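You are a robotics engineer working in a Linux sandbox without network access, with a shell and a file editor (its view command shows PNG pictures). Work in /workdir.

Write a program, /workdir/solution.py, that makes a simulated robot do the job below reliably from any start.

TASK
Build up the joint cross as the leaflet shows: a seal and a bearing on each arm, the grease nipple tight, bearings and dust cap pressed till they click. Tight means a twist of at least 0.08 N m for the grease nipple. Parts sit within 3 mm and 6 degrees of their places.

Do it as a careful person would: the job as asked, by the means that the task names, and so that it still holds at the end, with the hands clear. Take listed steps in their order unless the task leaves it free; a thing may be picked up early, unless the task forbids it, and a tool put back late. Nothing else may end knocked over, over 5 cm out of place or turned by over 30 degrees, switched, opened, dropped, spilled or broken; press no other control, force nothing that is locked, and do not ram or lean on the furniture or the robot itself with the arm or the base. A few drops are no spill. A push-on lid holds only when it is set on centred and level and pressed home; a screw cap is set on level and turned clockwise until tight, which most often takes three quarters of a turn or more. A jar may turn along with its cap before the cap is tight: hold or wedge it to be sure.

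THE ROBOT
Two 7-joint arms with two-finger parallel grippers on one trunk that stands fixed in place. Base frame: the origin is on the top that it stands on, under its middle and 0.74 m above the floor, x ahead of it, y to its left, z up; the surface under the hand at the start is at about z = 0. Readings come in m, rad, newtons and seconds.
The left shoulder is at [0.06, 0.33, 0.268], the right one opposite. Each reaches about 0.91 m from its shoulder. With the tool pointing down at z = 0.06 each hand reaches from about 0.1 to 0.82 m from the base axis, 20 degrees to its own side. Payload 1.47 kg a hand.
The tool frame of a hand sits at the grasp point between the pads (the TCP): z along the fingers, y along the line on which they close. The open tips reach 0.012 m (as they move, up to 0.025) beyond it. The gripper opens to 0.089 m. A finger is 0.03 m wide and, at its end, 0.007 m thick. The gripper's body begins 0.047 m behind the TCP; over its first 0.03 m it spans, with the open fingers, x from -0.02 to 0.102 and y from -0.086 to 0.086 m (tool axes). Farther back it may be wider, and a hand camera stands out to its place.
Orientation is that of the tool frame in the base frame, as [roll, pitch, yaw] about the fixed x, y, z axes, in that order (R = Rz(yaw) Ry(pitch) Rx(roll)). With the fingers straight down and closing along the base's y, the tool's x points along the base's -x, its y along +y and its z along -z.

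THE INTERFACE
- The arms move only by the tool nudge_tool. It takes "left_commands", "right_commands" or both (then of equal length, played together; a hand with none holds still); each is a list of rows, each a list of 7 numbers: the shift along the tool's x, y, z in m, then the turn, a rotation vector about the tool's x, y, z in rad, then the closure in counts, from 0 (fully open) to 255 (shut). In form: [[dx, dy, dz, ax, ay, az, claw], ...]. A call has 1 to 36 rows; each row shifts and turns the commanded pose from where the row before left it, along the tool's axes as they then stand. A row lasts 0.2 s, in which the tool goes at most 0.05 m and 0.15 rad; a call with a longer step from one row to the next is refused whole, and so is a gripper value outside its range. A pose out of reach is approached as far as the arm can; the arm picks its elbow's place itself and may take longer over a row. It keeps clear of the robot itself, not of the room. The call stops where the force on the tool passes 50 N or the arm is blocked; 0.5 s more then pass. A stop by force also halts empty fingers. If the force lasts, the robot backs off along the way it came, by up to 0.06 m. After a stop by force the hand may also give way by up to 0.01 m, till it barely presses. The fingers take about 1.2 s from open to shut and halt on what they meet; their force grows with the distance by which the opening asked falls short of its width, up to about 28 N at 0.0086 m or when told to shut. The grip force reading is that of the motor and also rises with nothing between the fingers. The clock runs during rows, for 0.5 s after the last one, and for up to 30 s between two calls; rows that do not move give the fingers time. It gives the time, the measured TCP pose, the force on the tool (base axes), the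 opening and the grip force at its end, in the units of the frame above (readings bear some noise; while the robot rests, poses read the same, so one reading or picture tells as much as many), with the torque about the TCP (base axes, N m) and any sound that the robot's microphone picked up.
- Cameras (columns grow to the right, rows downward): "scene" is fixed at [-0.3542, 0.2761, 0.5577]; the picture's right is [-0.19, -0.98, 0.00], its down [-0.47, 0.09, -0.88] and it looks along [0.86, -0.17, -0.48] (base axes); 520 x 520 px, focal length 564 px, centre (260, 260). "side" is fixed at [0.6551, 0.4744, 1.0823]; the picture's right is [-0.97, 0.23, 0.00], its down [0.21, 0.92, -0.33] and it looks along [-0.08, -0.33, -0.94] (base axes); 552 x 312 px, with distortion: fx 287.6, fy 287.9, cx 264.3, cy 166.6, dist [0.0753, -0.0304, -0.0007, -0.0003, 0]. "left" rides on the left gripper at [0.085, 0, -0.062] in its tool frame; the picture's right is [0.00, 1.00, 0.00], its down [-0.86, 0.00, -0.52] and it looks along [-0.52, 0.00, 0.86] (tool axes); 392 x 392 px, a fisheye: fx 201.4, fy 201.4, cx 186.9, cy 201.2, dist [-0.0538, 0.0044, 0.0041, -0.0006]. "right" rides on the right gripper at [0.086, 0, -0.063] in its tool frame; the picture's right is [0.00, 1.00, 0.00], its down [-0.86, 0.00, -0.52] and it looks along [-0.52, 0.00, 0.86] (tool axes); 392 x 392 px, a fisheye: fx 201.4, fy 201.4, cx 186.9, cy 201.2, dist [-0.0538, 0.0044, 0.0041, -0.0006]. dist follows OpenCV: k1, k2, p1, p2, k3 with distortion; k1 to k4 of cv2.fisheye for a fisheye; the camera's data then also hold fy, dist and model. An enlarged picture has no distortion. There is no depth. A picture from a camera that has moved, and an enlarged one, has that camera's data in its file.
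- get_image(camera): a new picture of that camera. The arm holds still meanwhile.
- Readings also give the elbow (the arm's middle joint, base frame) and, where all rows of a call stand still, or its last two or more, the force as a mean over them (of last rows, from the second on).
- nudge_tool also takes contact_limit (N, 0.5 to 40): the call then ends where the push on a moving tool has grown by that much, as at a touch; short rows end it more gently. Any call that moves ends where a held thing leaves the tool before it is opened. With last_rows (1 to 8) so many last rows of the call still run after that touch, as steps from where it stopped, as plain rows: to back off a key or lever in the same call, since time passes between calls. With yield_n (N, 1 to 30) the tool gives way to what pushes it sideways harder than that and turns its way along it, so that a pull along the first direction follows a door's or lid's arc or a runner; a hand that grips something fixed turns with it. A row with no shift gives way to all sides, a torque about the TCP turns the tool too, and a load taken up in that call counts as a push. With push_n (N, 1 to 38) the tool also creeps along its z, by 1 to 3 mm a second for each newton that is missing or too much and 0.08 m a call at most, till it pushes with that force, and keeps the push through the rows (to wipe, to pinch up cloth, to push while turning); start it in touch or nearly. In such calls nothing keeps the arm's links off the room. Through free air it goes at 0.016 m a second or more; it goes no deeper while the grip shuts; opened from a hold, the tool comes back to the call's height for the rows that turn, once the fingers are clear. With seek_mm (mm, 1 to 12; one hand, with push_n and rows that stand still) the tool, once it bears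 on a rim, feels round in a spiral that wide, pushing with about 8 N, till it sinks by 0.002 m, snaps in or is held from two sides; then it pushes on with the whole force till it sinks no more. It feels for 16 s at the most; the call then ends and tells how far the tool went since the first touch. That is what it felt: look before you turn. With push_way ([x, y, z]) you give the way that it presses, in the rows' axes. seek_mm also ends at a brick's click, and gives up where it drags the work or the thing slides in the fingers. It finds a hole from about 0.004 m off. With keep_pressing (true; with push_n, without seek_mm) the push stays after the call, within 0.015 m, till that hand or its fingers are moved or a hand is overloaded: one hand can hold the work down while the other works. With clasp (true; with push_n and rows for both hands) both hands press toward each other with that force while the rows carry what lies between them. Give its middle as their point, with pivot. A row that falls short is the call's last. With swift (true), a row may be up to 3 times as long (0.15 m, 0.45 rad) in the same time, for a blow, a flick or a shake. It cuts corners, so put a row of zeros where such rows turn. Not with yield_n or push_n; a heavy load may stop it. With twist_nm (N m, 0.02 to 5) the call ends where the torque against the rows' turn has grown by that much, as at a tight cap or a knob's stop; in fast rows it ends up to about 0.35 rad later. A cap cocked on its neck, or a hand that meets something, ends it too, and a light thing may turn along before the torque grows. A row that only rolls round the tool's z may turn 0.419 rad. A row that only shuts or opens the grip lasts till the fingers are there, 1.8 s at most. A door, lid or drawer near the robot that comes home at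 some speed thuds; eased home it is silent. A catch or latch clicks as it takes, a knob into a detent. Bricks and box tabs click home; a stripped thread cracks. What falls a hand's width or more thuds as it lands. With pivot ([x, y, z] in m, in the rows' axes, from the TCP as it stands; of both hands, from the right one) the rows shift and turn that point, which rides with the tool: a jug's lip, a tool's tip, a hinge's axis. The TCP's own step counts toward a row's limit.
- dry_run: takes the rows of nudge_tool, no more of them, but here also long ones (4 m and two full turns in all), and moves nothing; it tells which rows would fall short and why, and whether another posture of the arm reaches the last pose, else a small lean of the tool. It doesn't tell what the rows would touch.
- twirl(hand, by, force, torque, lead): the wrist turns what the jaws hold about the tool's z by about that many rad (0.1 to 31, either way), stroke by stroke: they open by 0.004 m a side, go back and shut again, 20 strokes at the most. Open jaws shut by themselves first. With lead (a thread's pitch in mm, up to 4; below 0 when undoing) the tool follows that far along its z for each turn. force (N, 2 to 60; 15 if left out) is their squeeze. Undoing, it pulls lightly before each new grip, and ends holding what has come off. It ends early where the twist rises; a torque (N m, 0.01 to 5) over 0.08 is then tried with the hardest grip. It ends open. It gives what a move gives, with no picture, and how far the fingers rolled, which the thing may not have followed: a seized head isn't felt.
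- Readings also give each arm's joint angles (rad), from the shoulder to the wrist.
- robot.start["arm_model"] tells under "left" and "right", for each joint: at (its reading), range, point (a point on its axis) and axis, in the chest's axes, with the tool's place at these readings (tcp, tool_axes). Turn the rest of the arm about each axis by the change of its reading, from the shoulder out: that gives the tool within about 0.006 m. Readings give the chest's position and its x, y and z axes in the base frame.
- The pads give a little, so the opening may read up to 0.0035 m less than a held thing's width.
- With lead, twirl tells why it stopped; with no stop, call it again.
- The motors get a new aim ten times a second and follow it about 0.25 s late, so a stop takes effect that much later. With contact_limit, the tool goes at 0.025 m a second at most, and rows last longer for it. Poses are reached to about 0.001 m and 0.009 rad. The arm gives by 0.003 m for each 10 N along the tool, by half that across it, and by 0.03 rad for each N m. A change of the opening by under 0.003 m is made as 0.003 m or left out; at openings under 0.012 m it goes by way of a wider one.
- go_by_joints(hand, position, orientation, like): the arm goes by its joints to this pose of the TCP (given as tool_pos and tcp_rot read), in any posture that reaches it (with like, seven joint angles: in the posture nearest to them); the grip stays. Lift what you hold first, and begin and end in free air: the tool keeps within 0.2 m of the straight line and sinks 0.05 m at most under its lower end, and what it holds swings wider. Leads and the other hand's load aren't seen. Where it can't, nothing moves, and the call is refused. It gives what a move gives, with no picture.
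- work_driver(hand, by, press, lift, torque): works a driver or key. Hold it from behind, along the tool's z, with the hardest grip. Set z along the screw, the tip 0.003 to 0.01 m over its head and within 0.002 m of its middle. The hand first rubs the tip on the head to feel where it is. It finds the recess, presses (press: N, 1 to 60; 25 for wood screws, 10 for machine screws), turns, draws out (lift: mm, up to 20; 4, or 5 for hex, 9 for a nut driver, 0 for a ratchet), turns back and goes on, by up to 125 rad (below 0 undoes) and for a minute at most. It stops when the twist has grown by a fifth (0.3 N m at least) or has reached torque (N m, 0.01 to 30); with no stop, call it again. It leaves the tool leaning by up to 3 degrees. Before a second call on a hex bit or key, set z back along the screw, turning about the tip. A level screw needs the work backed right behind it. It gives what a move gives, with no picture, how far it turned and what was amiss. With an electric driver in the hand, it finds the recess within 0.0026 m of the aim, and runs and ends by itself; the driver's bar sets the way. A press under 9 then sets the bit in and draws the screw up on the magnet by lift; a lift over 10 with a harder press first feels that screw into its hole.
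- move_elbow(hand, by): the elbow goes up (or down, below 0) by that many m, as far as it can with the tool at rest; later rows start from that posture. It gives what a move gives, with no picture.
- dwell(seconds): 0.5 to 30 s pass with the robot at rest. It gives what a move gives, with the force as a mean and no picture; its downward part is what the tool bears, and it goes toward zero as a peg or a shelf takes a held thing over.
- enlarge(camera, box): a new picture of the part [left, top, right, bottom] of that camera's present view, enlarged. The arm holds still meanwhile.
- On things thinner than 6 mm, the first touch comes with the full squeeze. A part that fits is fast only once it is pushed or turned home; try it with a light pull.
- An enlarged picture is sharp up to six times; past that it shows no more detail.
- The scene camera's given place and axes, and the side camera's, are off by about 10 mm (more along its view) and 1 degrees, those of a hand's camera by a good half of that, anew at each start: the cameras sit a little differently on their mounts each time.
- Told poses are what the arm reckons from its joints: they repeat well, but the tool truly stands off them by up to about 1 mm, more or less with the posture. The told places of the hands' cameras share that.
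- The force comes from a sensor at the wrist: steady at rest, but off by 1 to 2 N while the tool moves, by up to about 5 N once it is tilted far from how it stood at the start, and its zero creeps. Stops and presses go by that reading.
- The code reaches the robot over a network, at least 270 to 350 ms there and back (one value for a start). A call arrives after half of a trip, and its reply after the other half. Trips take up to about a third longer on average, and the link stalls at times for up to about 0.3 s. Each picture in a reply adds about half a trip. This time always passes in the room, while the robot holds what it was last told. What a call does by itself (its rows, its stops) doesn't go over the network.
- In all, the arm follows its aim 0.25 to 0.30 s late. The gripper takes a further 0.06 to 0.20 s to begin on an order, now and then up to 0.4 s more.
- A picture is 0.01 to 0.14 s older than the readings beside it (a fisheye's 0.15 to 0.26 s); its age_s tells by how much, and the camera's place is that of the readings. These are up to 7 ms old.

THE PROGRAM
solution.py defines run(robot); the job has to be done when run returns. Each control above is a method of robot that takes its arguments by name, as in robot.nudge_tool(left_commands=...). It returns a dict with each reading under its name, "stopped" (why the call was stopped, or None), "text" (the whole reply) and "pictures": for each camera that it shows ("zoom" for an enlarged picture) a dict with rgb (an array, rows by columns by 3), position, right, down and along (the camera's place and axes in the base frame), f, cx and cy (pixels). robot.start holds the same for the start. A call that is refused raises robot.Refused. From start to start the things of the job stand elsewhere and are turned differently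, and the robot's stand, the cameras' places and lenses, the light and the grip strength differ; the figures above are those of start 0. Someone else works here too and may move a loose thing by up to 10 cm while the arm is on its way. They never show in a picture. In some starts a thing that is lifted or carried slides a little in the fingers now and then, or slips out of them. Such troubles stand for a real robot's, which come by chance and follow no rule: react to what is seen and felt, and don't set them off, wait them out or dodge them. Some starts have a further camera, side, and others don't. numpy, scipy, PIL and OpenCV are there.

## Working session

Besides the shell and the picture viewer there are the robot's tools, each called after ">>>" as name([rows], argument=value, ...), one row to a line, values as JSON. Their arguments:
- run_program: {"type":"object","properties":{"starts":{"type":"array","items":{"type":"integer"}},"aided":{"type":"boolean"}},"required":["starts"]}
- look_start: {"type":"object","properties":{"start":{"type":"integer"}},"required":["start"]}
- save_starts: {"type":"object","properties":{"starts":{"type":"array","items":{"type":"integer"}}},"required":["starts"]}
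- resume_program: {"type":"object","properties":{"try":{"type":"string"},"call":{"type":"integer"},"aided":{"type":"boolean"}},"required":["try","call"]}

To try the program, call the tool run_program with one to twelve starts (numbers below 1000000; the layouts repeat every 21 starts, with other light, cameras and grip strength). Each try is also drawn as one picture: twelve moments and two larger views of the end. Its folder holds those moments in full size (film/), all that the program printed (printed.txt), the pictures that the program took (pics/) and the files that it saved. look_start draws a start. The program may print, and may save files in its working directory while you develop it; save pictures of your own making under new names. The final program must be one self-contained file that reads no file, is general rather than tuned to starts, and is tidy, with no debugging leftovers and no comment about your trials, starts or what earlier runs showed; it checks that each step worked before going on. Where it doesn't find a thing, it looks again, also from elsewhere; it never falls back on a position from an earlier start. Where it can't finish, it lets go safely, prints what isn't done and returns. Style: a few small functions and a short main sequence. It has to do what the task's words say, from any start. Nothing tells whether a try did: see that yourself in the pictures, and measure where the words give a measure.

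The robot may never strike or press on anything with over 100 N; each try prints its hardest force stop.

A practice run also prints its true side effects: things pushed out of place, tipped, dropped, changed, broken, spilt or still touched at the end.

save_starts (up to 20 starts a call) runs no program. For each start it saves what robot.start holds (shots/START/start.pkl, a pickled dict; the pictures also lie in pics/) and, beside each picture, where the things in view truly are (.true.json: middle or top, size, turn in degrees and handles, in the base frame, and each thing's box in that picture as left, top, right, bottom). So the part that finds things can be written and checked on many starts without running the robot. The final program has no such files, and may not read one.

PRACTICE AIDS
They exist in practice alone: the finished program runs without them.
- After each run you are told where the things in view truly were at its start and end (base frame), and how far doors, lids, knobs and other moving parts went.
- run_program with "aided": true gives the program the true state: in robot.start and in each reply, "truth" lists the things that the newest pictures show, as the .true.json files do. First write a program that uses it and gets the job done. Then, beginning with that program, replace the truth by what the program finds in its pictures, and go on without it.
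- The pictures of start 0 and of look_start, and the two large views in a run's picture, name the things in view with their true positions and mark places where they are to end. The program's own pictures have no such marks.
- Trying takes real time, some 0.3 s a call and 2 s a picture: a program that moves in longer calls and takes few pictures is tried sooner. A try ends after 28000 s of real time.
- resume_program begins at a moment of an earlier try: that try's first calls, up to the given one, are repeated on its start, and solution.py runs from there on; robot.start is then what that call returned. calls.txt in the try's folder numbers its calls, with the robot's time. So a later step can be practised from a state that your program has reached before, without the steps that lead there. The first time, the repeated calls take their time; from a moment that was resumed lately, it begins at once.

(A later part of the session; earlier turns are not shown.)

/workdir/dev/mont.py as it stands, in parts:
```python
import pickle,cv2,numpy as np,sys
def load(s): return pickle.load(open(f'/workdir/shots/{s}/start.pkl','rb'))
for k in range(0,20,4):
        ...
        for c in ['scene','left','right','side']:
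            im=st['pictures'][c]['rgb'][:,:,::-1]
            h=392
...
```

View /workdir/dev/m0.png

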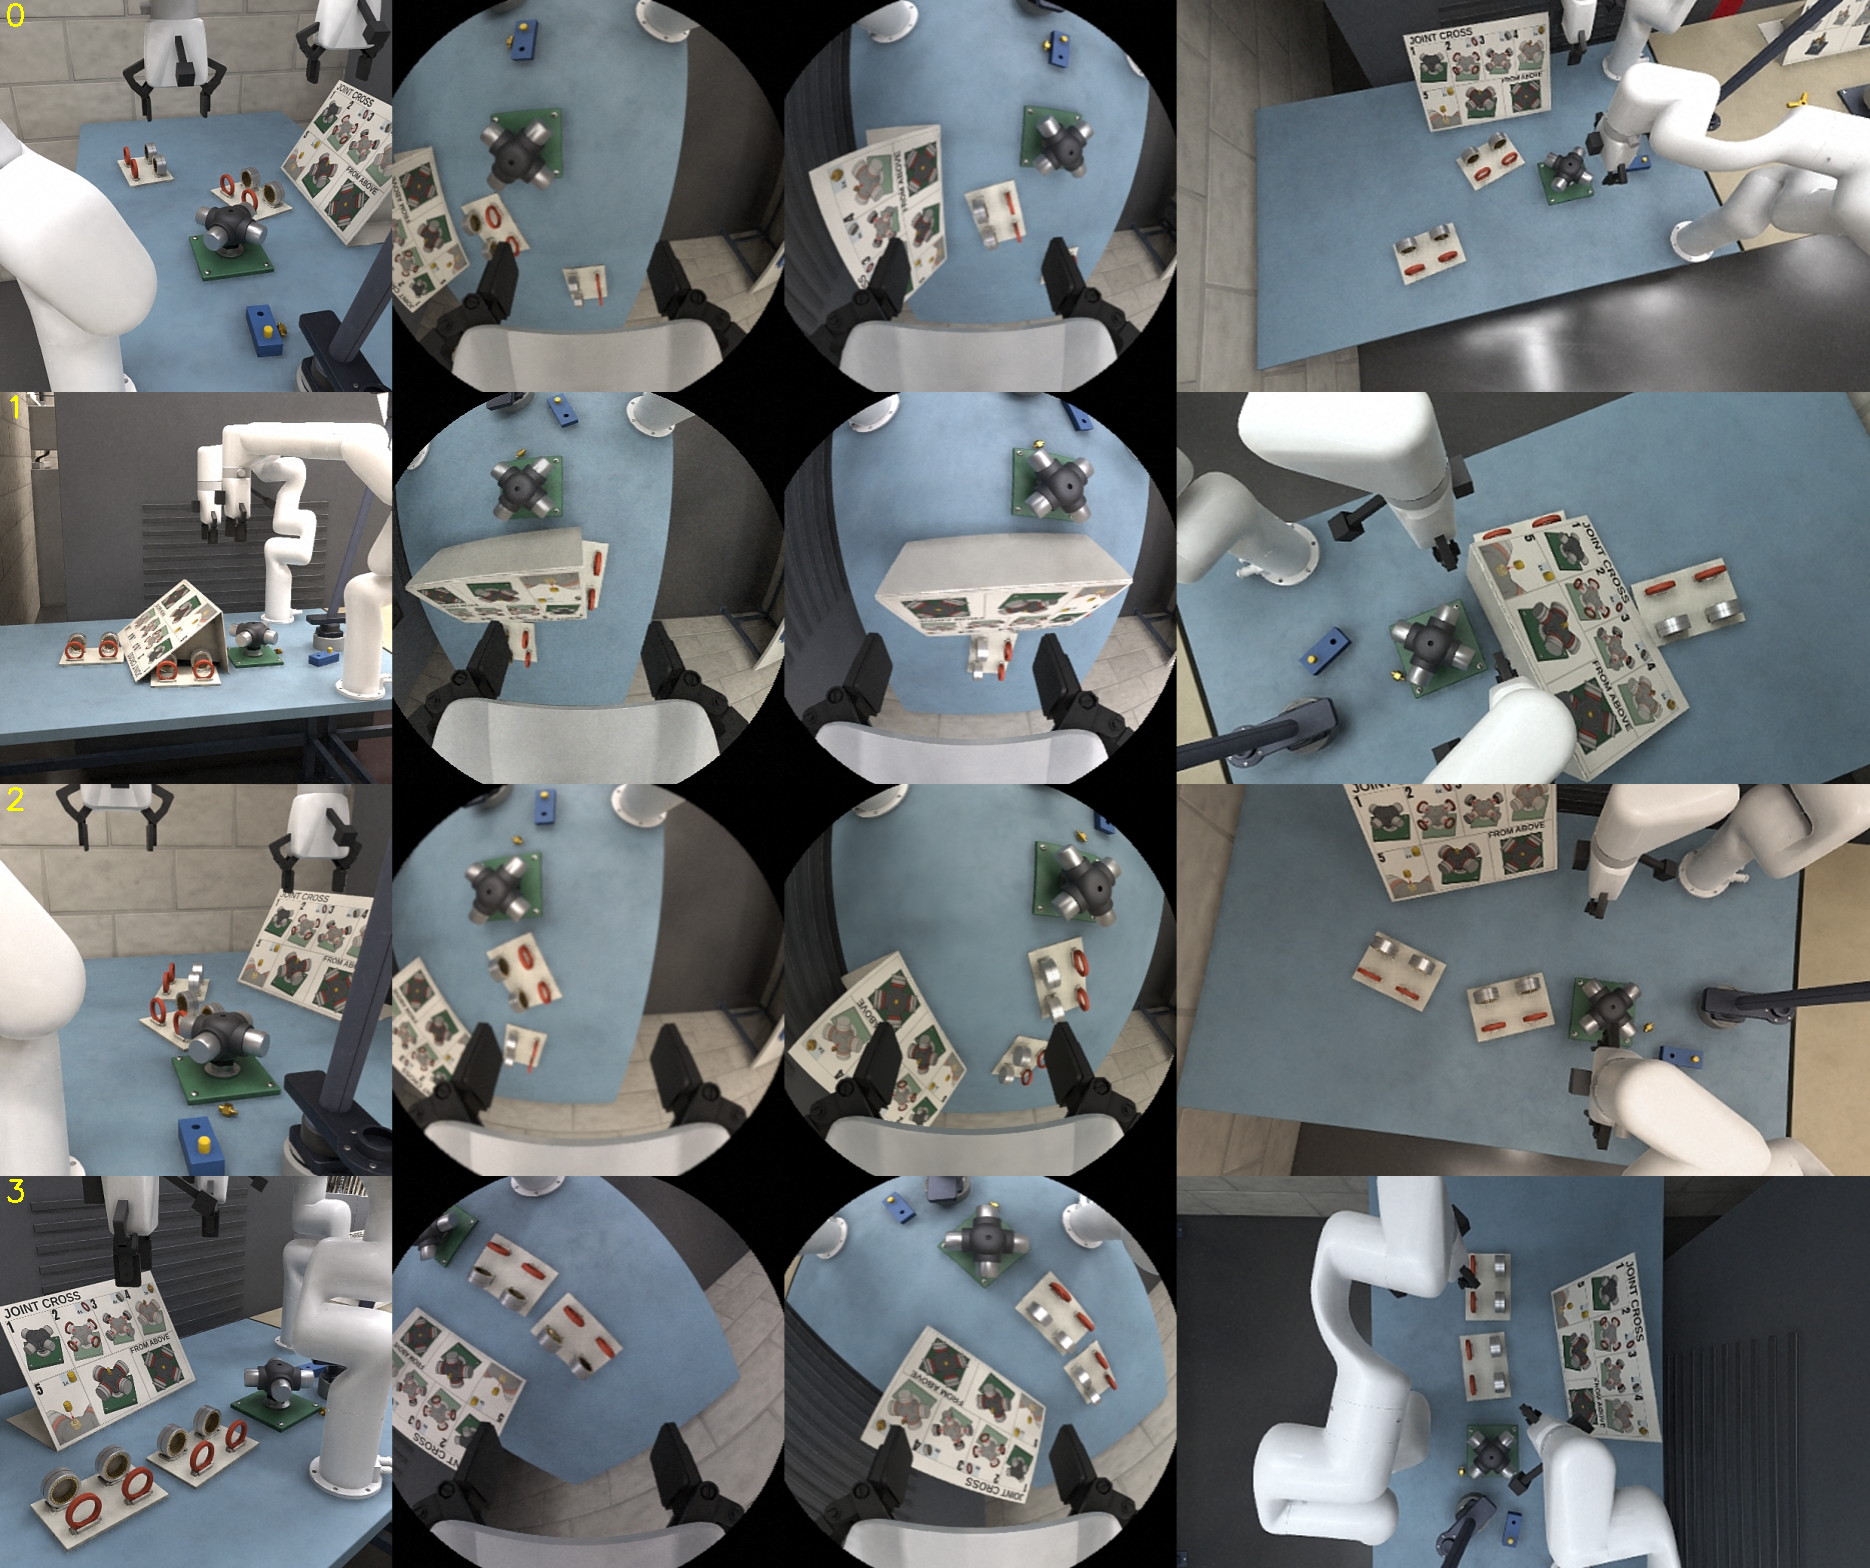

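View /workdir/dev/m4.png

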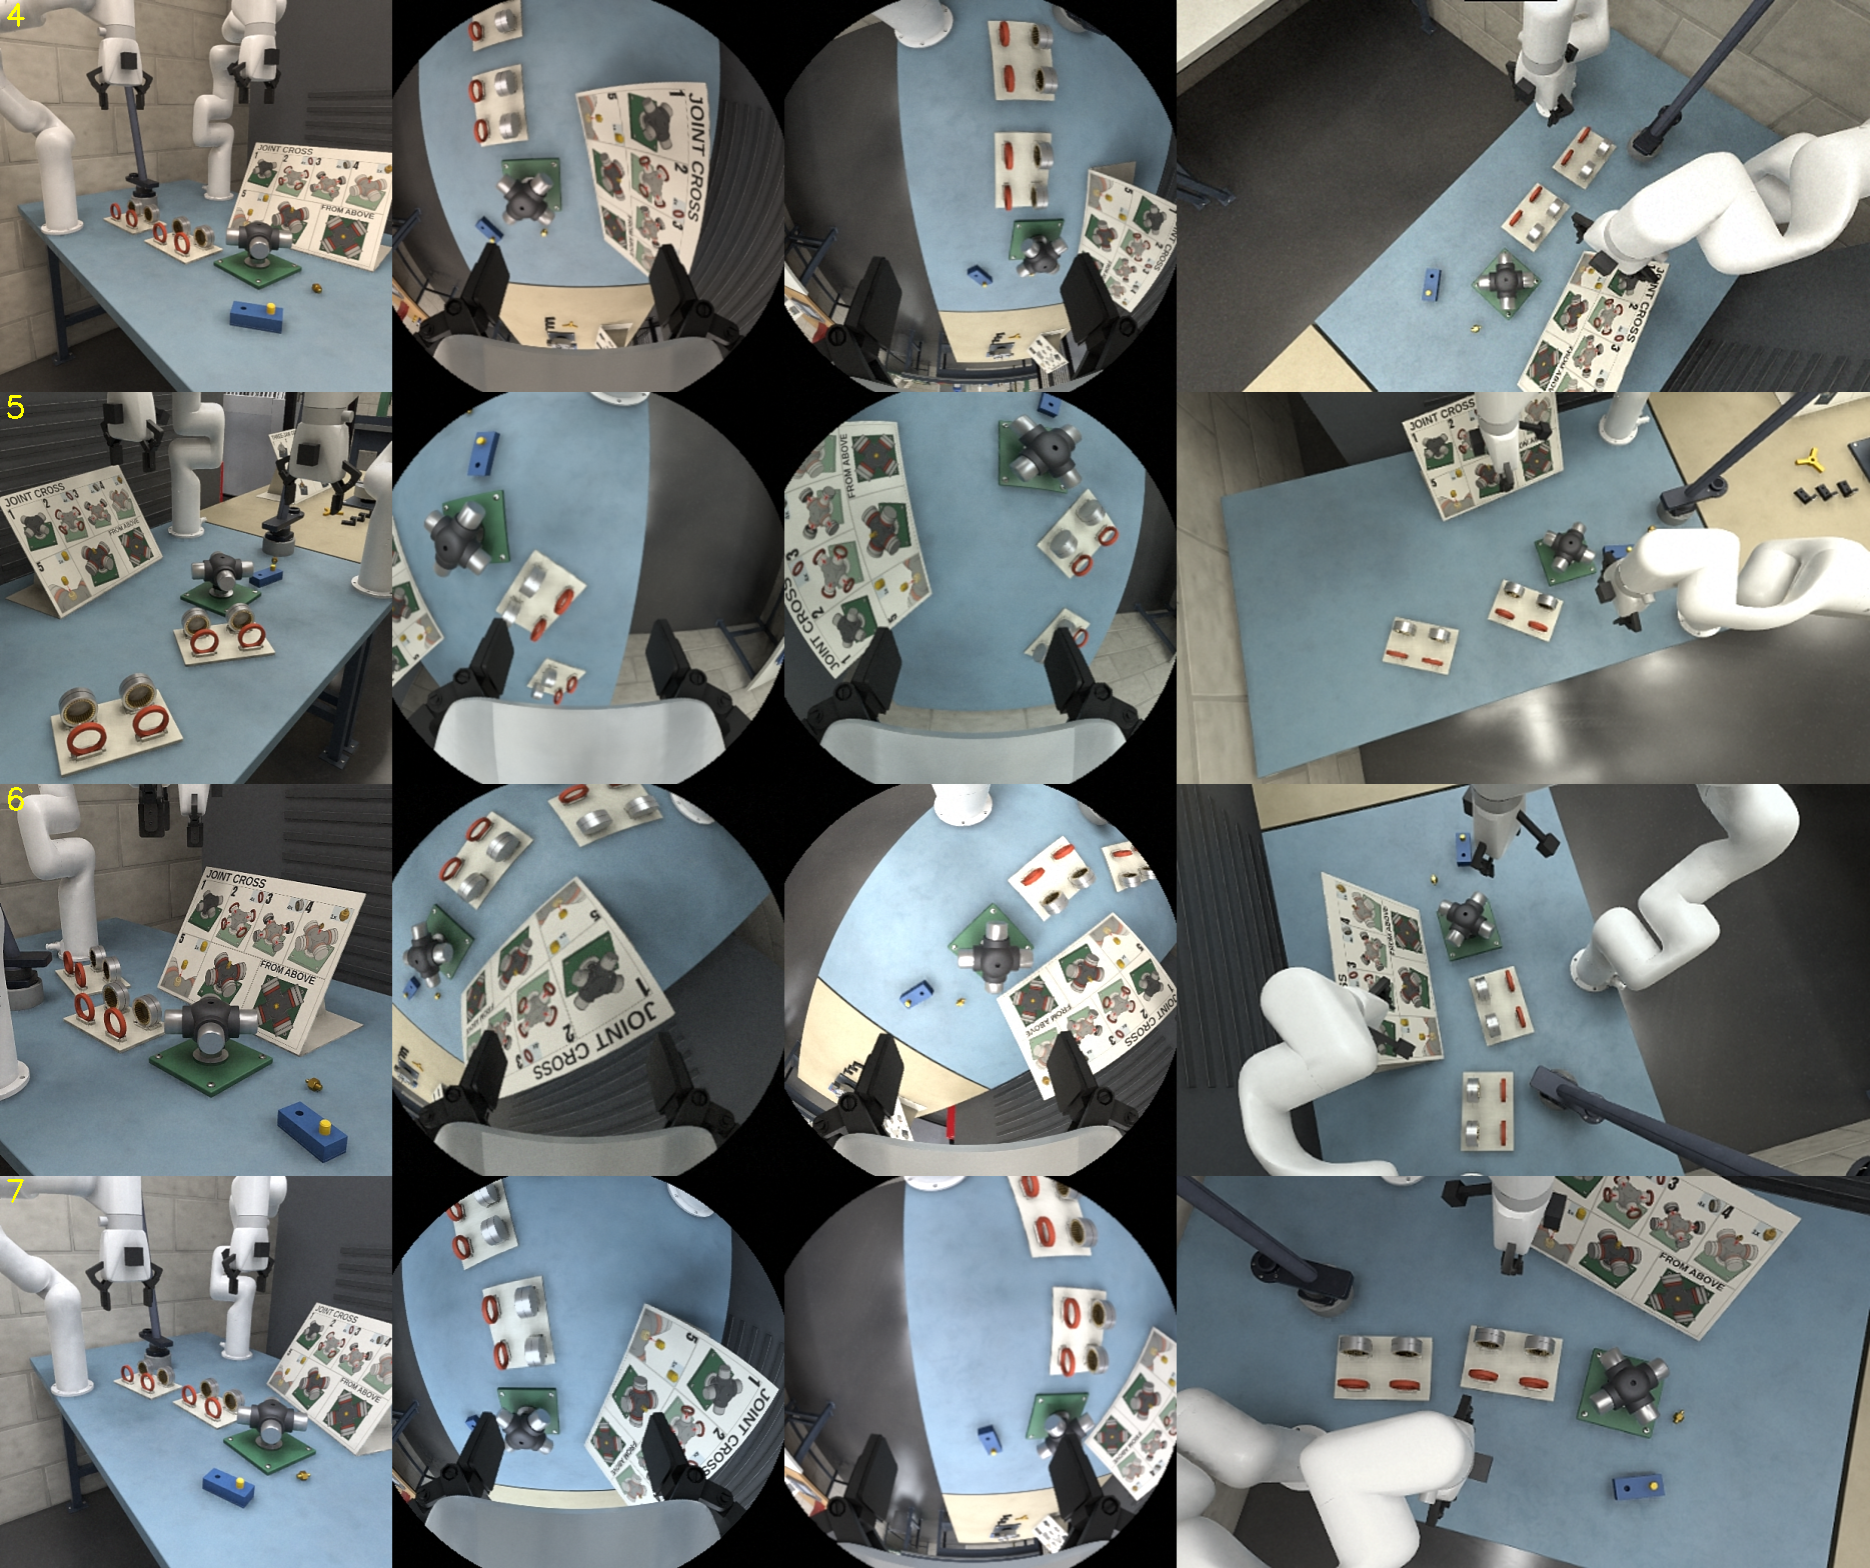

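```bash
cd /workdir; cat > dev/mont2.py <<'E'
import pickle,cv2,numpy as np,sys
def load(s): return pickle.load(open(f'/workdir/shots/{s}/start.pkl','rb'))
ims=[]
for s in range(8,20):
    st=load(s)
    im=st['pictures']['side']['rgb'][:,:,::-1].copy()
    im=cv2.resize(im,(552,312))
    cv2.putText(im,str(s),(5,25),0,1,(0,255,255),2)
    ims.append(im)
cv2.imwrite('dev/side.png',np.vstack([np.hstack(ims[i:i+3]) for i in range(0,12,3)]))
for s in range(20):
    st=load(s)
    print(s,{c:(p['rgb'].shape[:2],round(p['f']),np.round(p['position'],2).tolist()) for c,p in st['pictures'].items() if c in('scene','side')},[ (st['pictures'][c]['f'],st['pictures'][c]['cx'],st['pictures'][c]['rgb'].shape[0]) for c in ('left','right')], st['arm_model']['left']['point'][0],st['arm_model']['left']['axis'][0])
E
python3 dev/mont2.py
```

```text
0 {'scene': ((520, 520), 564, [-0.35, 0.28, 0.56]), 'side': ((312, 552), 288, [0.66, 0.47, 1.08])} [(201.4, 186.9, 392), (201.4, 186.9, 392)] [0.06, 0.33, 0.0] [0.0, 0.0, -1.0]
1 {'scene': ((520, 520), 714, [0.73, 1.56, 0.6]), 'side': ((312, 552), 437, [0.37, -0.08, 1.08])} [(201.4, 186.9, 392), (201.4, 186.9, 392)] [0.06, 0.33, 0.0] [0.0, 0.0, -1.0]
2 {'scene': ((520, 520), 589, [-0.39, 0.24, 0.36]), 'side': ((312, 552), 354, [0.48, 0.18, 1.08])} [(201.4, 186.9, 392), (201.4, 186.9, 392)] [0.06, 0.33, 0.0] [0.0, 0.0, -1.0]
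3 {'scene': ((520, 520), 630, [0.3, 1.03, 0.54]), 'side': ((312, 552), 300, [0.32, 0.19, 1.09])} [(201.4, 186.9, 392), (201.4, 186.9, 392)] [0.06, 0.33, 0.0] [0.0, 0.0, -1.0]
4 {'scene': ((520, 520), 456, [1.15, -0.63, 0.37]), 'side': ((312, 552), 269, [0.69, 0.02, 1.04])} [(201.4, 186.9, 392), (201.4, 186.9, 392)] [0.06, 0.33, 0.0] [0.0, 0.0, -1.0]
5 {'scene': ((520, 520), 602, [1.2, 0.63, 0.55]), 'side': ((312, 552), 300, [0.66, 0.4, 1.09])} [(201.4, 186.9, 392), (201.4, 186.9, 392)] [0.06, 0.33, 0.0] [0.0, 0.0, -1.0]
6 {'scene': ((520, 520), 690, [0.4, -1.05, 0.46]), 'side': ((312, 552), 321, [0.12, 0.04, 1.07])} [(201.4, 186.9, 392), (201.4, 186.9, 392)] [0.06, 0.33, 0.0] [0.0, 0.0, -1.0]
7 {'scene': ((520, 520), 472, [1.13, -0.58, 0.45]), 'side': ((312, 552), 437, [0.46, -0.27, 1.09])} [(201.4, 186.9, 392), (201.4, 186.9, 392)] [0.06, 0.33, 0.0] [0.0, 0.0, -1.0]
8 {'scene': ((520, 520), 570, [1.22, -0.33, 0.52]), 'side': ((312, 552), 328, [0.55, -0.07, 1.06])} [(201.4, 186.9, 392), (201.4, 186.9, 392)] [0.06, 0.33, 0.0] [0.0, 0.0, -1.0]
9 {'scene': ((520, 520), 572, [1.19, 0.62, 0.5]), 'side': ((312, 552), 389, [0.86, 0.41, 1.35])} [(201.4, 186.9, 392), (201.4, 186.9, 392)] [0.06, 0.33, 0.0] [0.0, 0.0, -1.0]
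10 {'scene': ((520, 520), 575, [1.3, -0.39, 0.42]), 'side': ((312, 552), 437, [0.53, -0.33, 1.06])} [(201.4, 186.9, 392), (201.4, 186.9, 392)] [0.06, 0.33, 0.0] [0.0, 0.0, -1.0]
11 {'scene': ((520, 520), 516, [1.36, -0.28, 0.39]), 'side': ((312, 552), 338, [0.68, -0.24, 1.07])} [(201.4, 186.9, 392), (201.4, 186.9, 392)] [0.06, 0.33, 0.0] [0.0, 0.0, -1.0]
12 {'scene': ((520, 520), 434, [-0.41, -0.84, 0.5]), 'side': ((312, 552), 294, [-0.08, 0.01, 1.09])} [(201.4, 186.9, 392), (201.4, 186.9, 392)] [0.06, 0.33, 0.0] [0.0, 0.0, -1.0]
13 {'scene': ((520, 520), 495, [1.19, -0.48, 0.41]), 'side': ((312, 552), 397, [0.39, -0.33, 1.04])} [(201.4, 186.9, 392), (201.4, 186.9, 392)] [0.06, 0.33, 0.0] [0.0, 0.0, -1.0]
14 {'scene': ((520, 520), 242, [-0.1, -0.03, 0.77]), 'side': ((312, 552), 316, [0.26, -0.09, 1.5])} [(201.4, 186.9, 392), (201.4, 186.9, 392)] [0.06, 0.33, 0.0] [0.0, 0.0, -1.0]
15 {'scene': ((520, 520), 600, [-0.33, 0.19, 0.49]), 'side': ((312, 552), 262, [0.77, 0.3, 1.06])} [(201.4, 186.9, 392), (201.4, 186.9, 392)] [0.06, 0.33, 0.0] [0.0, 0.0, -1.0]
16 {'scene': ((520, 520), 602, [0.47, -1.09, 0.39]), 'side': ((312, 552), 437, [-0.6, -1.5, 0.99])} [(201.4, 186.9, 392), (201.4, 186.9, 392)] [0.06, 0.33, 0.0] [0.0, 0.0, -1.0]
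17 {'scene': ((520, 520), 511, [-0.31, 0.18, 0.41]), 'side': ((312, 552), 362, [0.56, 0.25, 1.07])} [(201.4, 186.9, 392), (201.4, 186.9, 392)] [0.06, 0.33, 0.0] [0.0, 0.0, -1.0]
18 {'scene': ((520, 520), 714, [-0.72, 0.25, 0.45]), 'side': ((312, 552), 354, [0.47, 0.24, 1.08])} [(201.4, 186.9, 392), (201.4, 186.9, 392)] [0.06, 0.33, 0.0] [0.0, 0.0, -1.0]
19 {'scene': ((520, 520), 714, [-0.46, -1.28, 0.6]), 'side': ((312, 552), 437, [0.19, 0.05, 1.12])} [(201.4, 186.9, 392), (201.4, 186.9, 392)] [0.06, 0.33, 0.0] [0.0, 0.0, -1.0]
```

View /workdir/dev/side.png

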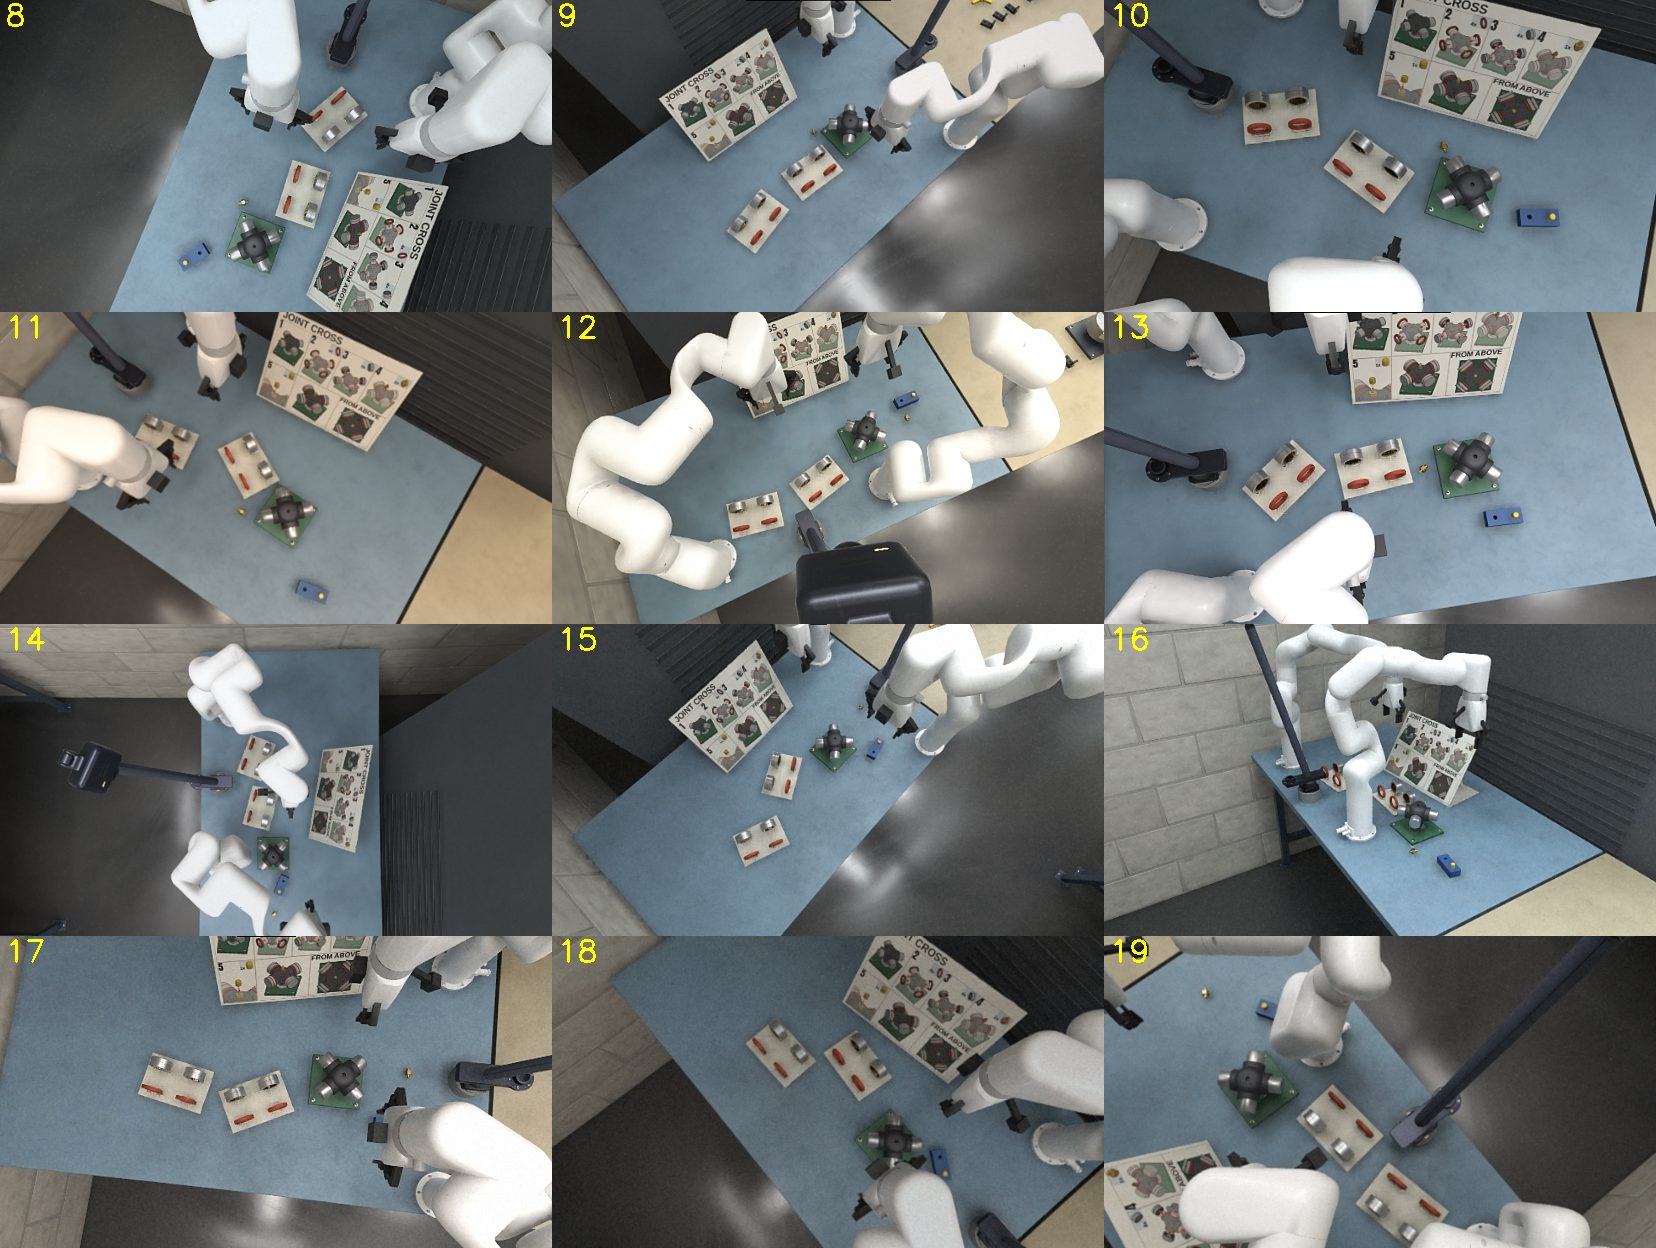

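```bash
cd /workdir; cat > solution.py <<'E'
import numpy as np, json
def run(robot):
    print(json.dumps(robot.start.get('truth'),default=str))
    print([m for m in dir(robot) if not m.startswith('_')])
    for box in ([0,90,170,260],[110,90,280,260],[0,200,170,370],[110,170,280,340],[290,220,400,330],[0,370,150,520],[400,200,480,280]):
        r=robot.enlarge(camera='scene',box=box)
        print({k:(v if k!='rgb' else v.shape) for k,v in r['pictures']['zoom'].items()})
    print(r['text'])
    print(r.keys())
E
```

```text
(no output)
```

>>> run_program(starts=[3], aided=true)

```text
start 3: the program ran to its end; ended at 4 s after 7 calls; force stops 0; side effects: none; picture: runs/002_start3/film.png
truly, at the start (base frame, m): red seal middle [0.318, 0.331, 0.037], turned -129.0 degrees; red seal middle [0.255, 0.253, 0.037], turned -129.0 degrees; red seal middle [0.493, 0.485, 0.037], turned -136.0 degrees; red seal middle [0.422, 0.415, 0.037], turned -136.0 degrees; needle bearing middle [0.376, 0.283, 0.038], turned -129.0 degrees; needle bearing middle [0.313, 0.206, 0.038], turned -129.0 degrees; needle bearing middle [0.546, 0.431, 0.038], turned -136.0 degrees; needle bearing middle [0.474, 0.361, 0.038], turned -136.0 degrees; grease nipple middle [0.055, 0.104, 0.009], turned 133.0 degrees; yellow dust cap middle [0.02, -0.128, 0.034], turned -57.0 degrees; leaflet middle [0.554, 0.057, 0.133], turned -127.0 degrees; bearing cradle middle [0.485, 0.421, 0.008], turned -136.0 degrees; bearing cradle middle [0.318, 0.267, 0.008], turned -129.0 degrees
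truly, at the end (base frame, m): red seal middle [0.318, 0.331, 0.037], turned -129.0 degrees; red seal middle [0.255, 0.253, 0.037], turned -129.0 degrees; red seal middle [0.493, 0.485, 0.037], turned -136.0 degrees; red seal middle [0.422, 0.415, 0.037], turned -136.0 degrees; needle bearing middle [0.376, 0.283, 0.038], turned -129.0 degrees; needle bearing middle [0.313, 0.206, 0.038], turned -129.0 degrees; needle bearing middle [0.546, 0.431, 0.038], turned -136.0 degrees; needle bearing middle [0.474, 0.361, 0.038], turned -136.0 degrees; grease nipple middle [0.055, 0.104, 0.009], turned 133.0 degrees; yellow dust cap middle [0.02, -0.128, 0.034], turned -57.0 degrees; leaflet middle [0.554, 0.057, 0.133], turned -127.0 degrees; bearing cradle middle [0.485, 0.421, 0.008], turned -136.0 degrees; bearing cradle middle [0.318, 0.267, 0.008], turned -129.0 degrees
, -0.128, 0.034], "size": [0.014, 0.014, 0.015], "yaw": -57.0, "tilt": 0, "foot_top_z": [0.026, 0.041]}, {"name": "leaflet", "centre": [0.554, 0.057, 0.133], "size": [0.42, 0.193, 0.265], "yaw": -127.0, "tilt": 0, "foot_top_z": [0.0, 0.265]}, {"name": "bearing cradle", "centre": [0.485, 0.421, 0.008], "size": [0.19, 0.13, 0.015], "yaw": -136.0, "tilt": 0, "foot_top_z": [0.0, 0.015]}, {"name": "bearing cradle", "centre": [0.318, 0.267, 0.008], "size": [0.19, 0.13, 0.015], "yaw": -129.0, "tilt": 0, "foot_top_z": [0.0, 0.015]}]
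['Refused', 'start']
{'position': array([0.2958, 1.033 , 0.5404]), 'right': array([-0.9987, -0.0513,  0.    ]), 'down': array([-0.0218,  0.4243, -0.9052]), 'along': array([ 0.0464, -0.904 , -0.4249]), 'f': 1926.0, 'cx': 795.3, 'cy': 520.0, 'age_s': 0.113, 'rgb': (520, 520, 3)}
{'position': array([0.2958, 1.033 , 0.5404]), 'right': array([-0.9987, -0.0513,  0.    ]), 'down': array([-0.0218,  0.4243, -0.9052]), 'along': array([ 0.0464, -0.904 , -0.4249]), 'f': 1926.0, 'cx': 458.8, 'cy': 520.0, 'age_s': 0.111, 'rgb': (520, 520, 3)}
{'position': array([0.2958, 1.033 , 0.5404]), 'right': array([-0.9987, -0.0513,  0.    ]), 'down': array([-0.0218,  0.4243, -0.9052]), 'along': array([ 0.0464, -0.904 , -0.4249]), 'f': 1926.0, 'cx': 795.3, 'cy': 183.5, 'age_s': 0.115, 'rgb': (520, 520, 3)}
{'position': array([0.2958, 1.033 , 0.5404]), 'right': array([-0.9987, -0.0513,  0.    ]), 'down': array([-0.0218,  0.4243, -0.9052]), 'along': array([ 0.0464, -0.904 , -0.4249]), 'f': 1926.0, 'cx': 458.8, 'cy': 275.3, 'age_s': 0.11, 'rgb': (520, 520, 3)}
{'position': array([0.2958, 1.033 , 0.5404]), 'right': array([-0.9987, -0.0513,  0.    ]), 'down': array([-0.0218,  0.4243, -0.9052]), 'along': array([ 0.0464, -0.904 , -0.4249]), 'f': 2976.6, 'cx': -141.8, 'cy': 189.1, 'age_s': 0.124, 'rgb': (520, 520, 3)}
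{'position': array([0.2958, 1.033 , 0.5404]), 'right': array([-0.9987, -0.0513,  0.    ]), 'down': array([-0.0218,  0.4243, -0.9052]), 'along': array([ 0.0464, -0.904 , -0.4249]), 'f': 2182.8, 'cx': 901.3, 'cy': -381.3, 'age_s': 0.112, 'rgb': (520, 520, 3)}
{'position': array([0.2958, 1.033 , 0.5404]), 'right': array([-0.9987, -0.0513,  0.    ]), 'down': array([-0.0218,  0.4243, -0.9052]), 'along': array([ 0.0464, -0.904 , -0.4249]), 'f': 4092.8, 'cx': -910.0, 'cy': 390.0, 'age_s': 0.107, 'rgb': (520, 520, 3)}
6.50 times; it has an f, cx and cy of its own
dict_keys(['stopped', 'text', '6.50 times; it has an f, cx and cy of its own', 'truth', 'pictures'])
```

```bash
cd /workdir; ls -R runs/002_start3; cat > dev/tile.py <<'E'
import sys,cv2,numpy as np
out=sys.argv[1]; n=int(sys.argv[2]); size=int(sys.argv[3])
ims=[]
for f in sys.argv[4:]:
    im=cv2.imread(f)
    s=size/max(im.shape[:2])
    im=cv2.resize(im,None,fx=s,fy=s,interpolation=cv2.INTER_CUBIC if s>1 else cv2.INTER_AREA)
    c=np.zeros((size,size,3),np.uint8); c[:im.shape[0],:im.shape[1]]=im[:size,:size]
    cv2.putText(c,f.split('/')[-1][:-4],(3,14),0,0.45,(0,255,255),1)
    ims.append(c)
while len(ims)%n: ims.append(np.zeros_like(ims[0]))
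cv2.imwrite(out,np.vstack([np.hstack(ims[i:i+n]) for i in range(0,len(ims),n)]))
E
python3 dev/tile.py dev/t.png 3 520 runs/002_start3/pics/*zoom*.png
```

```text
runs/002_start3:
calls.txt
film
film.png
pics
printed.txt
solution.py

runs/002_start3/film:
00_0s.png
01_0s.png
02_0s.png
03_0s.png
04_0s.png
05_0s.png
06_4s.png
07_4s.png
08_4s.png
09_4s.png
10_4s.png
11_4s.png

runs/002_start3/pics:
000_left.json
000_left.png
000_right.json
000_right.png
000_scene.json
000_scene.png
000_side.json
000_side.png
001_zoom.json
001_zoom.png
002_zoom.json
002_zoom.png
003_zoom.json
003_zoom.png
004_zoom.json
004_zoom.png
005_zoom.json
005_zoom.png
006_zoom.json
006_zoom.png
007_zoom.json
007_zoom.png
```

View /workdir/dev/t.png

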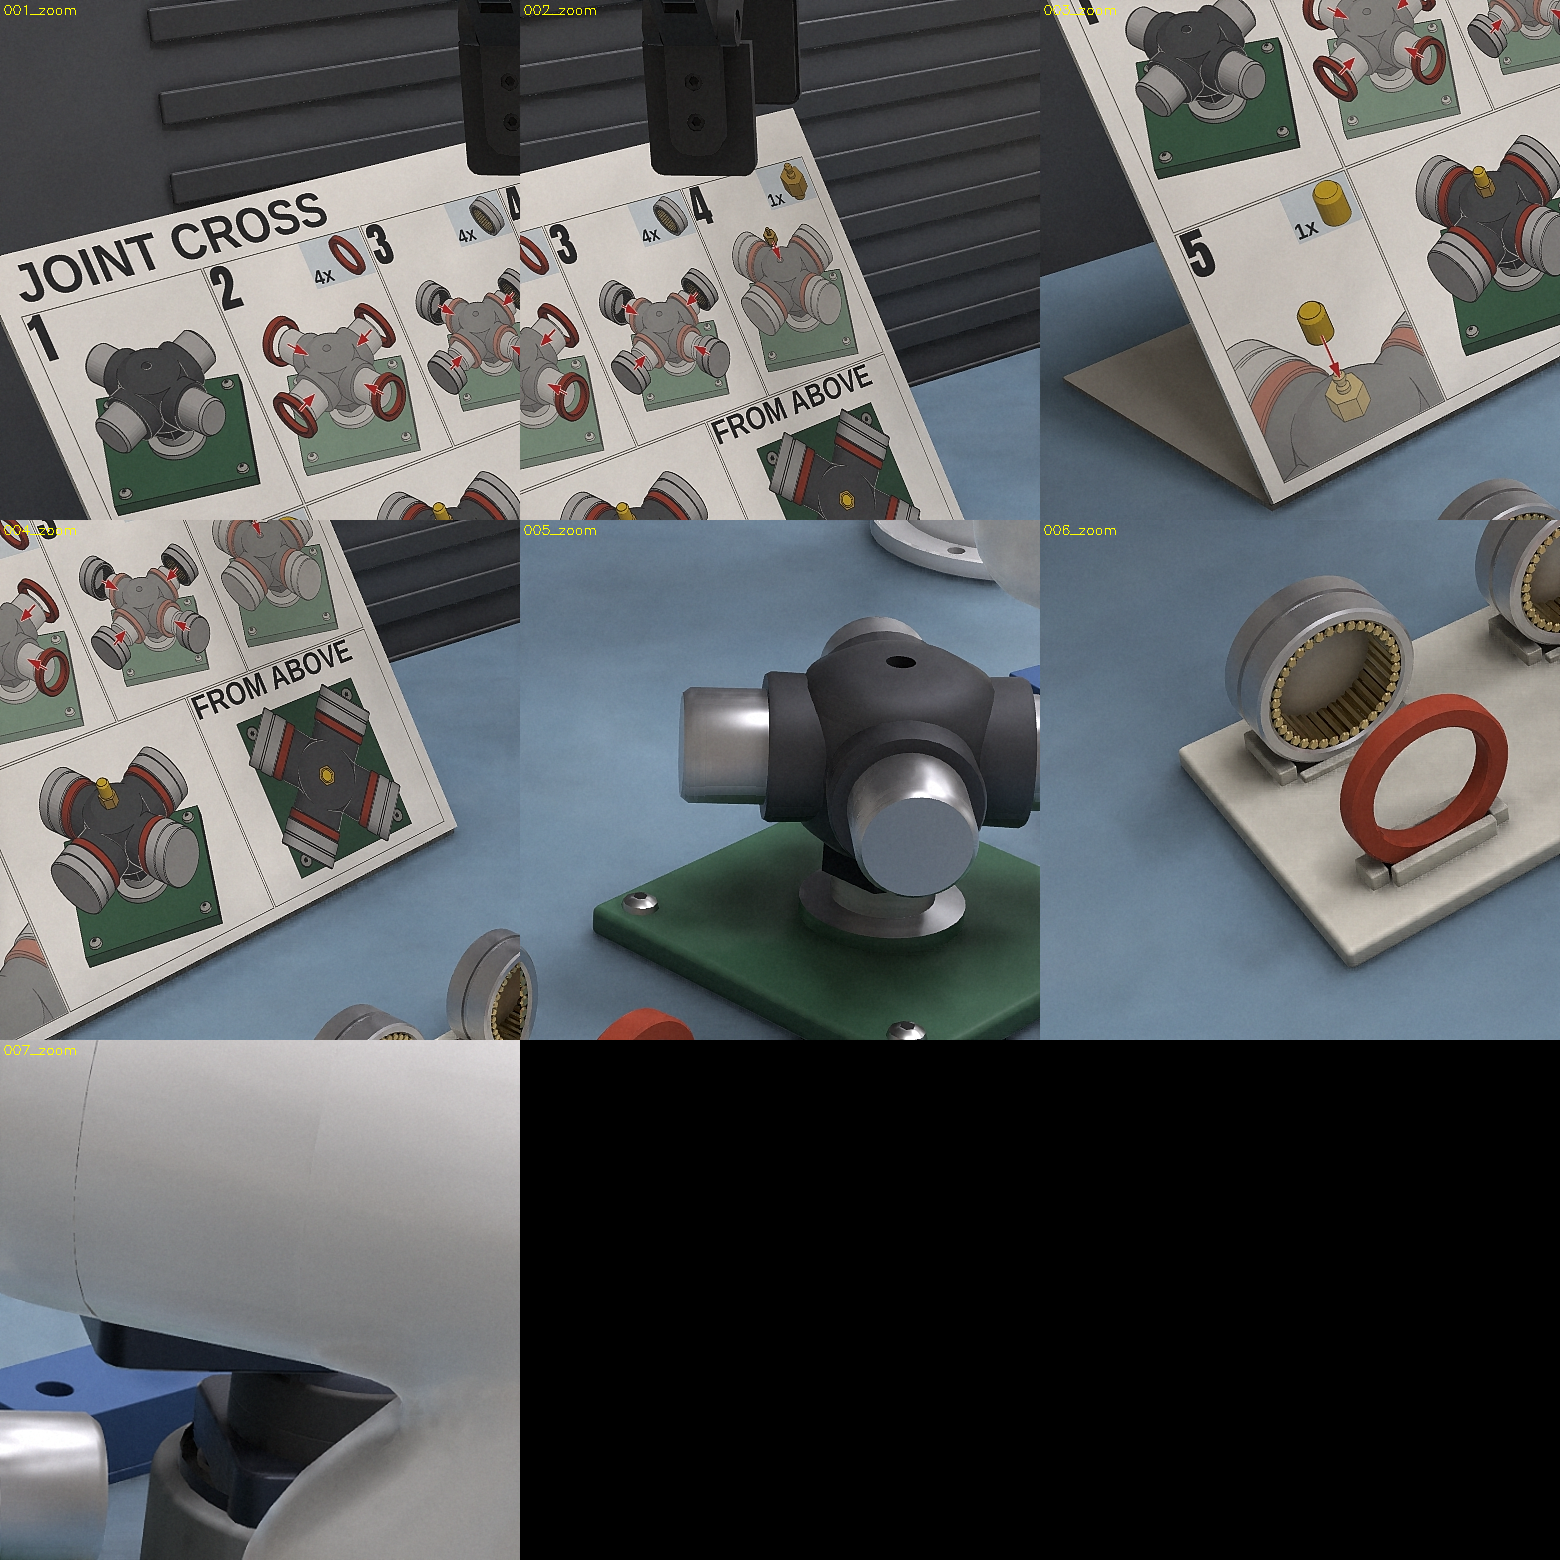

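```bash
cd /workdir; cat > dev/base0.py <<'E'
import numpy as np, cv2, pickle, time
from scipy.spatial.transform import Rotation as Rot
np.set_printoptions(precision=4,suppress=True,linewidth=160)
UP=np.array([0,0,1.])
def rv(v): return Rot.from_rotvec(v).as_matrix()
def down(yaw):
    """tool z down, tool x (camera side) at heading yaw"""
    c,s=np.cos(yaw),np.sin(yaw)
    return np.array([[c,s,0],[s,-c,0],[0,0,-1.]])
class H:
    def __init__(s,robot,side):
        s.r=robot; s.side=side; s.claw=0; s.take(robot.start); s.log=[]
    def take(s,r):
        if s.side+'_tool_pos' in r:
            s.p=np.array(r[s.side+'_tool_pos']); s.R=Rot.from_euler('xyz',r[s.side+'_tcp_rot']).as_matrix()
            s.F=np.array(r[s.side+'_wrist_force']); s.T=np.array(r[s.side+'_wrist_torque']); s.w=r[s.side+'_grip_width']; s.q=np.array(r[s.side+'_joint angles']); s.gf=r[s.side+'_grip_force']
        s.last=r
        return r
    def rows(s,p,R,step=0.045,turn=0.14,p0=None,R0=None):
        p0=s.p if p0 is None else p0; R0=s.R if R0 is None else R0
        d=np.array(p)-p0; w=Rot.from_matrix(R0.T@R).as_rotvec()
        n=max(1,int(np.ceil(max(np.linalg.norm(d)/step,np.linalg.norm(w)/turn))))
        return [[*((R0@rv(w*i/n)).T@d/n),*(w/n),s.claw] for i in range(n)]
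    def nudge(s,rows,**kw):
        rows=[[float(x) for x in r[:6]]+[int(r[6])] for r in rows]
        return s.take(s.r.nudge_tool(**{s.side+'_commands':rows},**kw))
    def move(s,p,R=None,step=0.045,turn=0.14,**kw):
        R=s.R if R is None else R
        rows=s.rows(p,R,step,turn)
        for i in range(0,len(rows),36):
            r=s.nudge(rows[i:i+36],**kw)
            if r['stopped']: break
        s.say('move',np.array(p)-s.p,Rot.from_matrix(R@s.R.T).as_rotvec())
        return r
    def grip(s,claw):
        s.claw=claw
        r=s.nudge([[0]*6+[claw]]); s.say('grip',claw); return r
    def say(s,*a):
        r=s.last
        std=('stopped','text','t','truth','pictures')
        extra={k:v for k,v in r.items() if k not in std and not k.startswith(('left_','right_','chest'))}
        print(f"[{r.get('t')}]",*a,'| p',s.p,'F',s.F,'T',s.T,'w',s.w,'gf',s.gf,r['stopped'] or '',extra or '',list(r.get('pictures',{})) or '')
    def joints(s,p,R,like=None):
        kw={} if like is None else dict(like=[float(x) for x in like])
        r=s.take(s.r.go_by_joints(hand=s.side,position=[float(x) for x in p],orientation=[float(x) for x in Rot.from_matrix(R).as_euler('xyz')],**kw))
        s.say('joints',np.array(p)-s.p,s.q); return r
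    def pic(s):
        r=s.r.get_image(camera=s.side); pc=r['pictures'][s.side]; pc['tp']=s.p; pc['tR']=s.R; pc['q']=s.q; s.log.append(pc); return pc
    def pix(s,X):
        Rc=s.R@np.array([[0,1,0],[-0.8557,0,-0.5175],[-0.5175,0,0.8557]]).T
        v=Rc.T@(np.array(X)-(s.p+s.R@[0.0855,0,-0.0625]))
        r=np.hypot(v[0],v[1]); th=np.arctan2(r,v[2]); td=th*(1-0.0538*th**2+0.0044*th**4+0.0041*th**6-0.0006*th**8)
        return np.array([186.9,201.2])+201.4*td*v[:2]/max(r,1e-9),np.linalg.norm(v)
    def zoom(s,X,rad):
        u,d=s.pix(X); h=max(201.4*rad/d,20)
        r=s.r.enlarge(camera=s.side,box=[int(round(x)) for x in np.clip([u[0]-h,u[1]-h,u[0]+h,u[1]+h],0,392)])
        pc=r['pictures']['zoom']; pc['tp']=s.p; pc['tR']=s.R; pc['q']=s.q; s.log.append(pc); return pc
    def view(s,X,dist,yaw,lean=0.):
        """pose whose camera looks at X from dist, camera side at heading yaw, view leaning from the vertical"""
        R=down(yaw)@rv([0,0.5439-lean,0])
        along=R@[-0.5175,0,0.8557]
        return np.array(X)-dist*along-R@[0.0855,0,-0.0625],R
def truth(r,name):
    return [t for t in r.get('truth',[]) if name in t['name']]
def zoomfix(robot,cam,X,rad):
    p=robot.start['pictures'][cam]
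    v=np.array([p['right'],p['down'],p['along']])@(np.array(X)-p['position'])
    u=np.array([p['cx'],p['cy']])+p['f']*v[:2]/v[2]; h=p['f']*rad/v[2]
    return robot.enlarge(camera=cam,box=[int(x) for x in np.clip([u[0]-h,u[1]-h,u[0]+h,u[1]+h],0,519)])
E
cat > dev/e1.py <<'E'
def run(robot):
    L=H(robot,'left'); Rr=H(robot,'right')
    C=np.array([0.32,0.04,0.08])
    Rr.move([0.25,-0.3,0.38])
    for yaw,lean,d in ((np.pi,0.54,0.25),(np.pi,0.1,0.25),(np.pi/2,0.54,0.22),(np.pi/4,0.3,0.22),(np.pi*0.75,0.9,0.22),(np.pi*1.25,0.6,0.22),(np.pi*1.5,0.5,0.25)):
        r=L.move(*L.view(C,d,yaw,lean))
        if yaw==np.pi: print(r['text'])
        L.pic(); z=L.zoom(C,0.11)
        print({k:v for k,v in z.items() if k!='rgb'})
    N=np.array([0.139,0.018,0.009])
    L.move([0.3,0.1,0.25],down(np.pi))
    for yaw,lean,d in ((np.pi/2,0.54,0.2),(0,0.54,0.17),(0.,0.9,0.17),(np.pi/2,0.7,0.17)):
        L.move(*L.view(N,d,yaw,lean)); L.zoom(N,0.025); L.zoom([0.14,0.04,0.02],0.06)
    pickle.dump(L.log,open('log.pkl','wb'))
E
cat dev/base0.py dev/e1.py > solution.py
```

```text
(no output)
```

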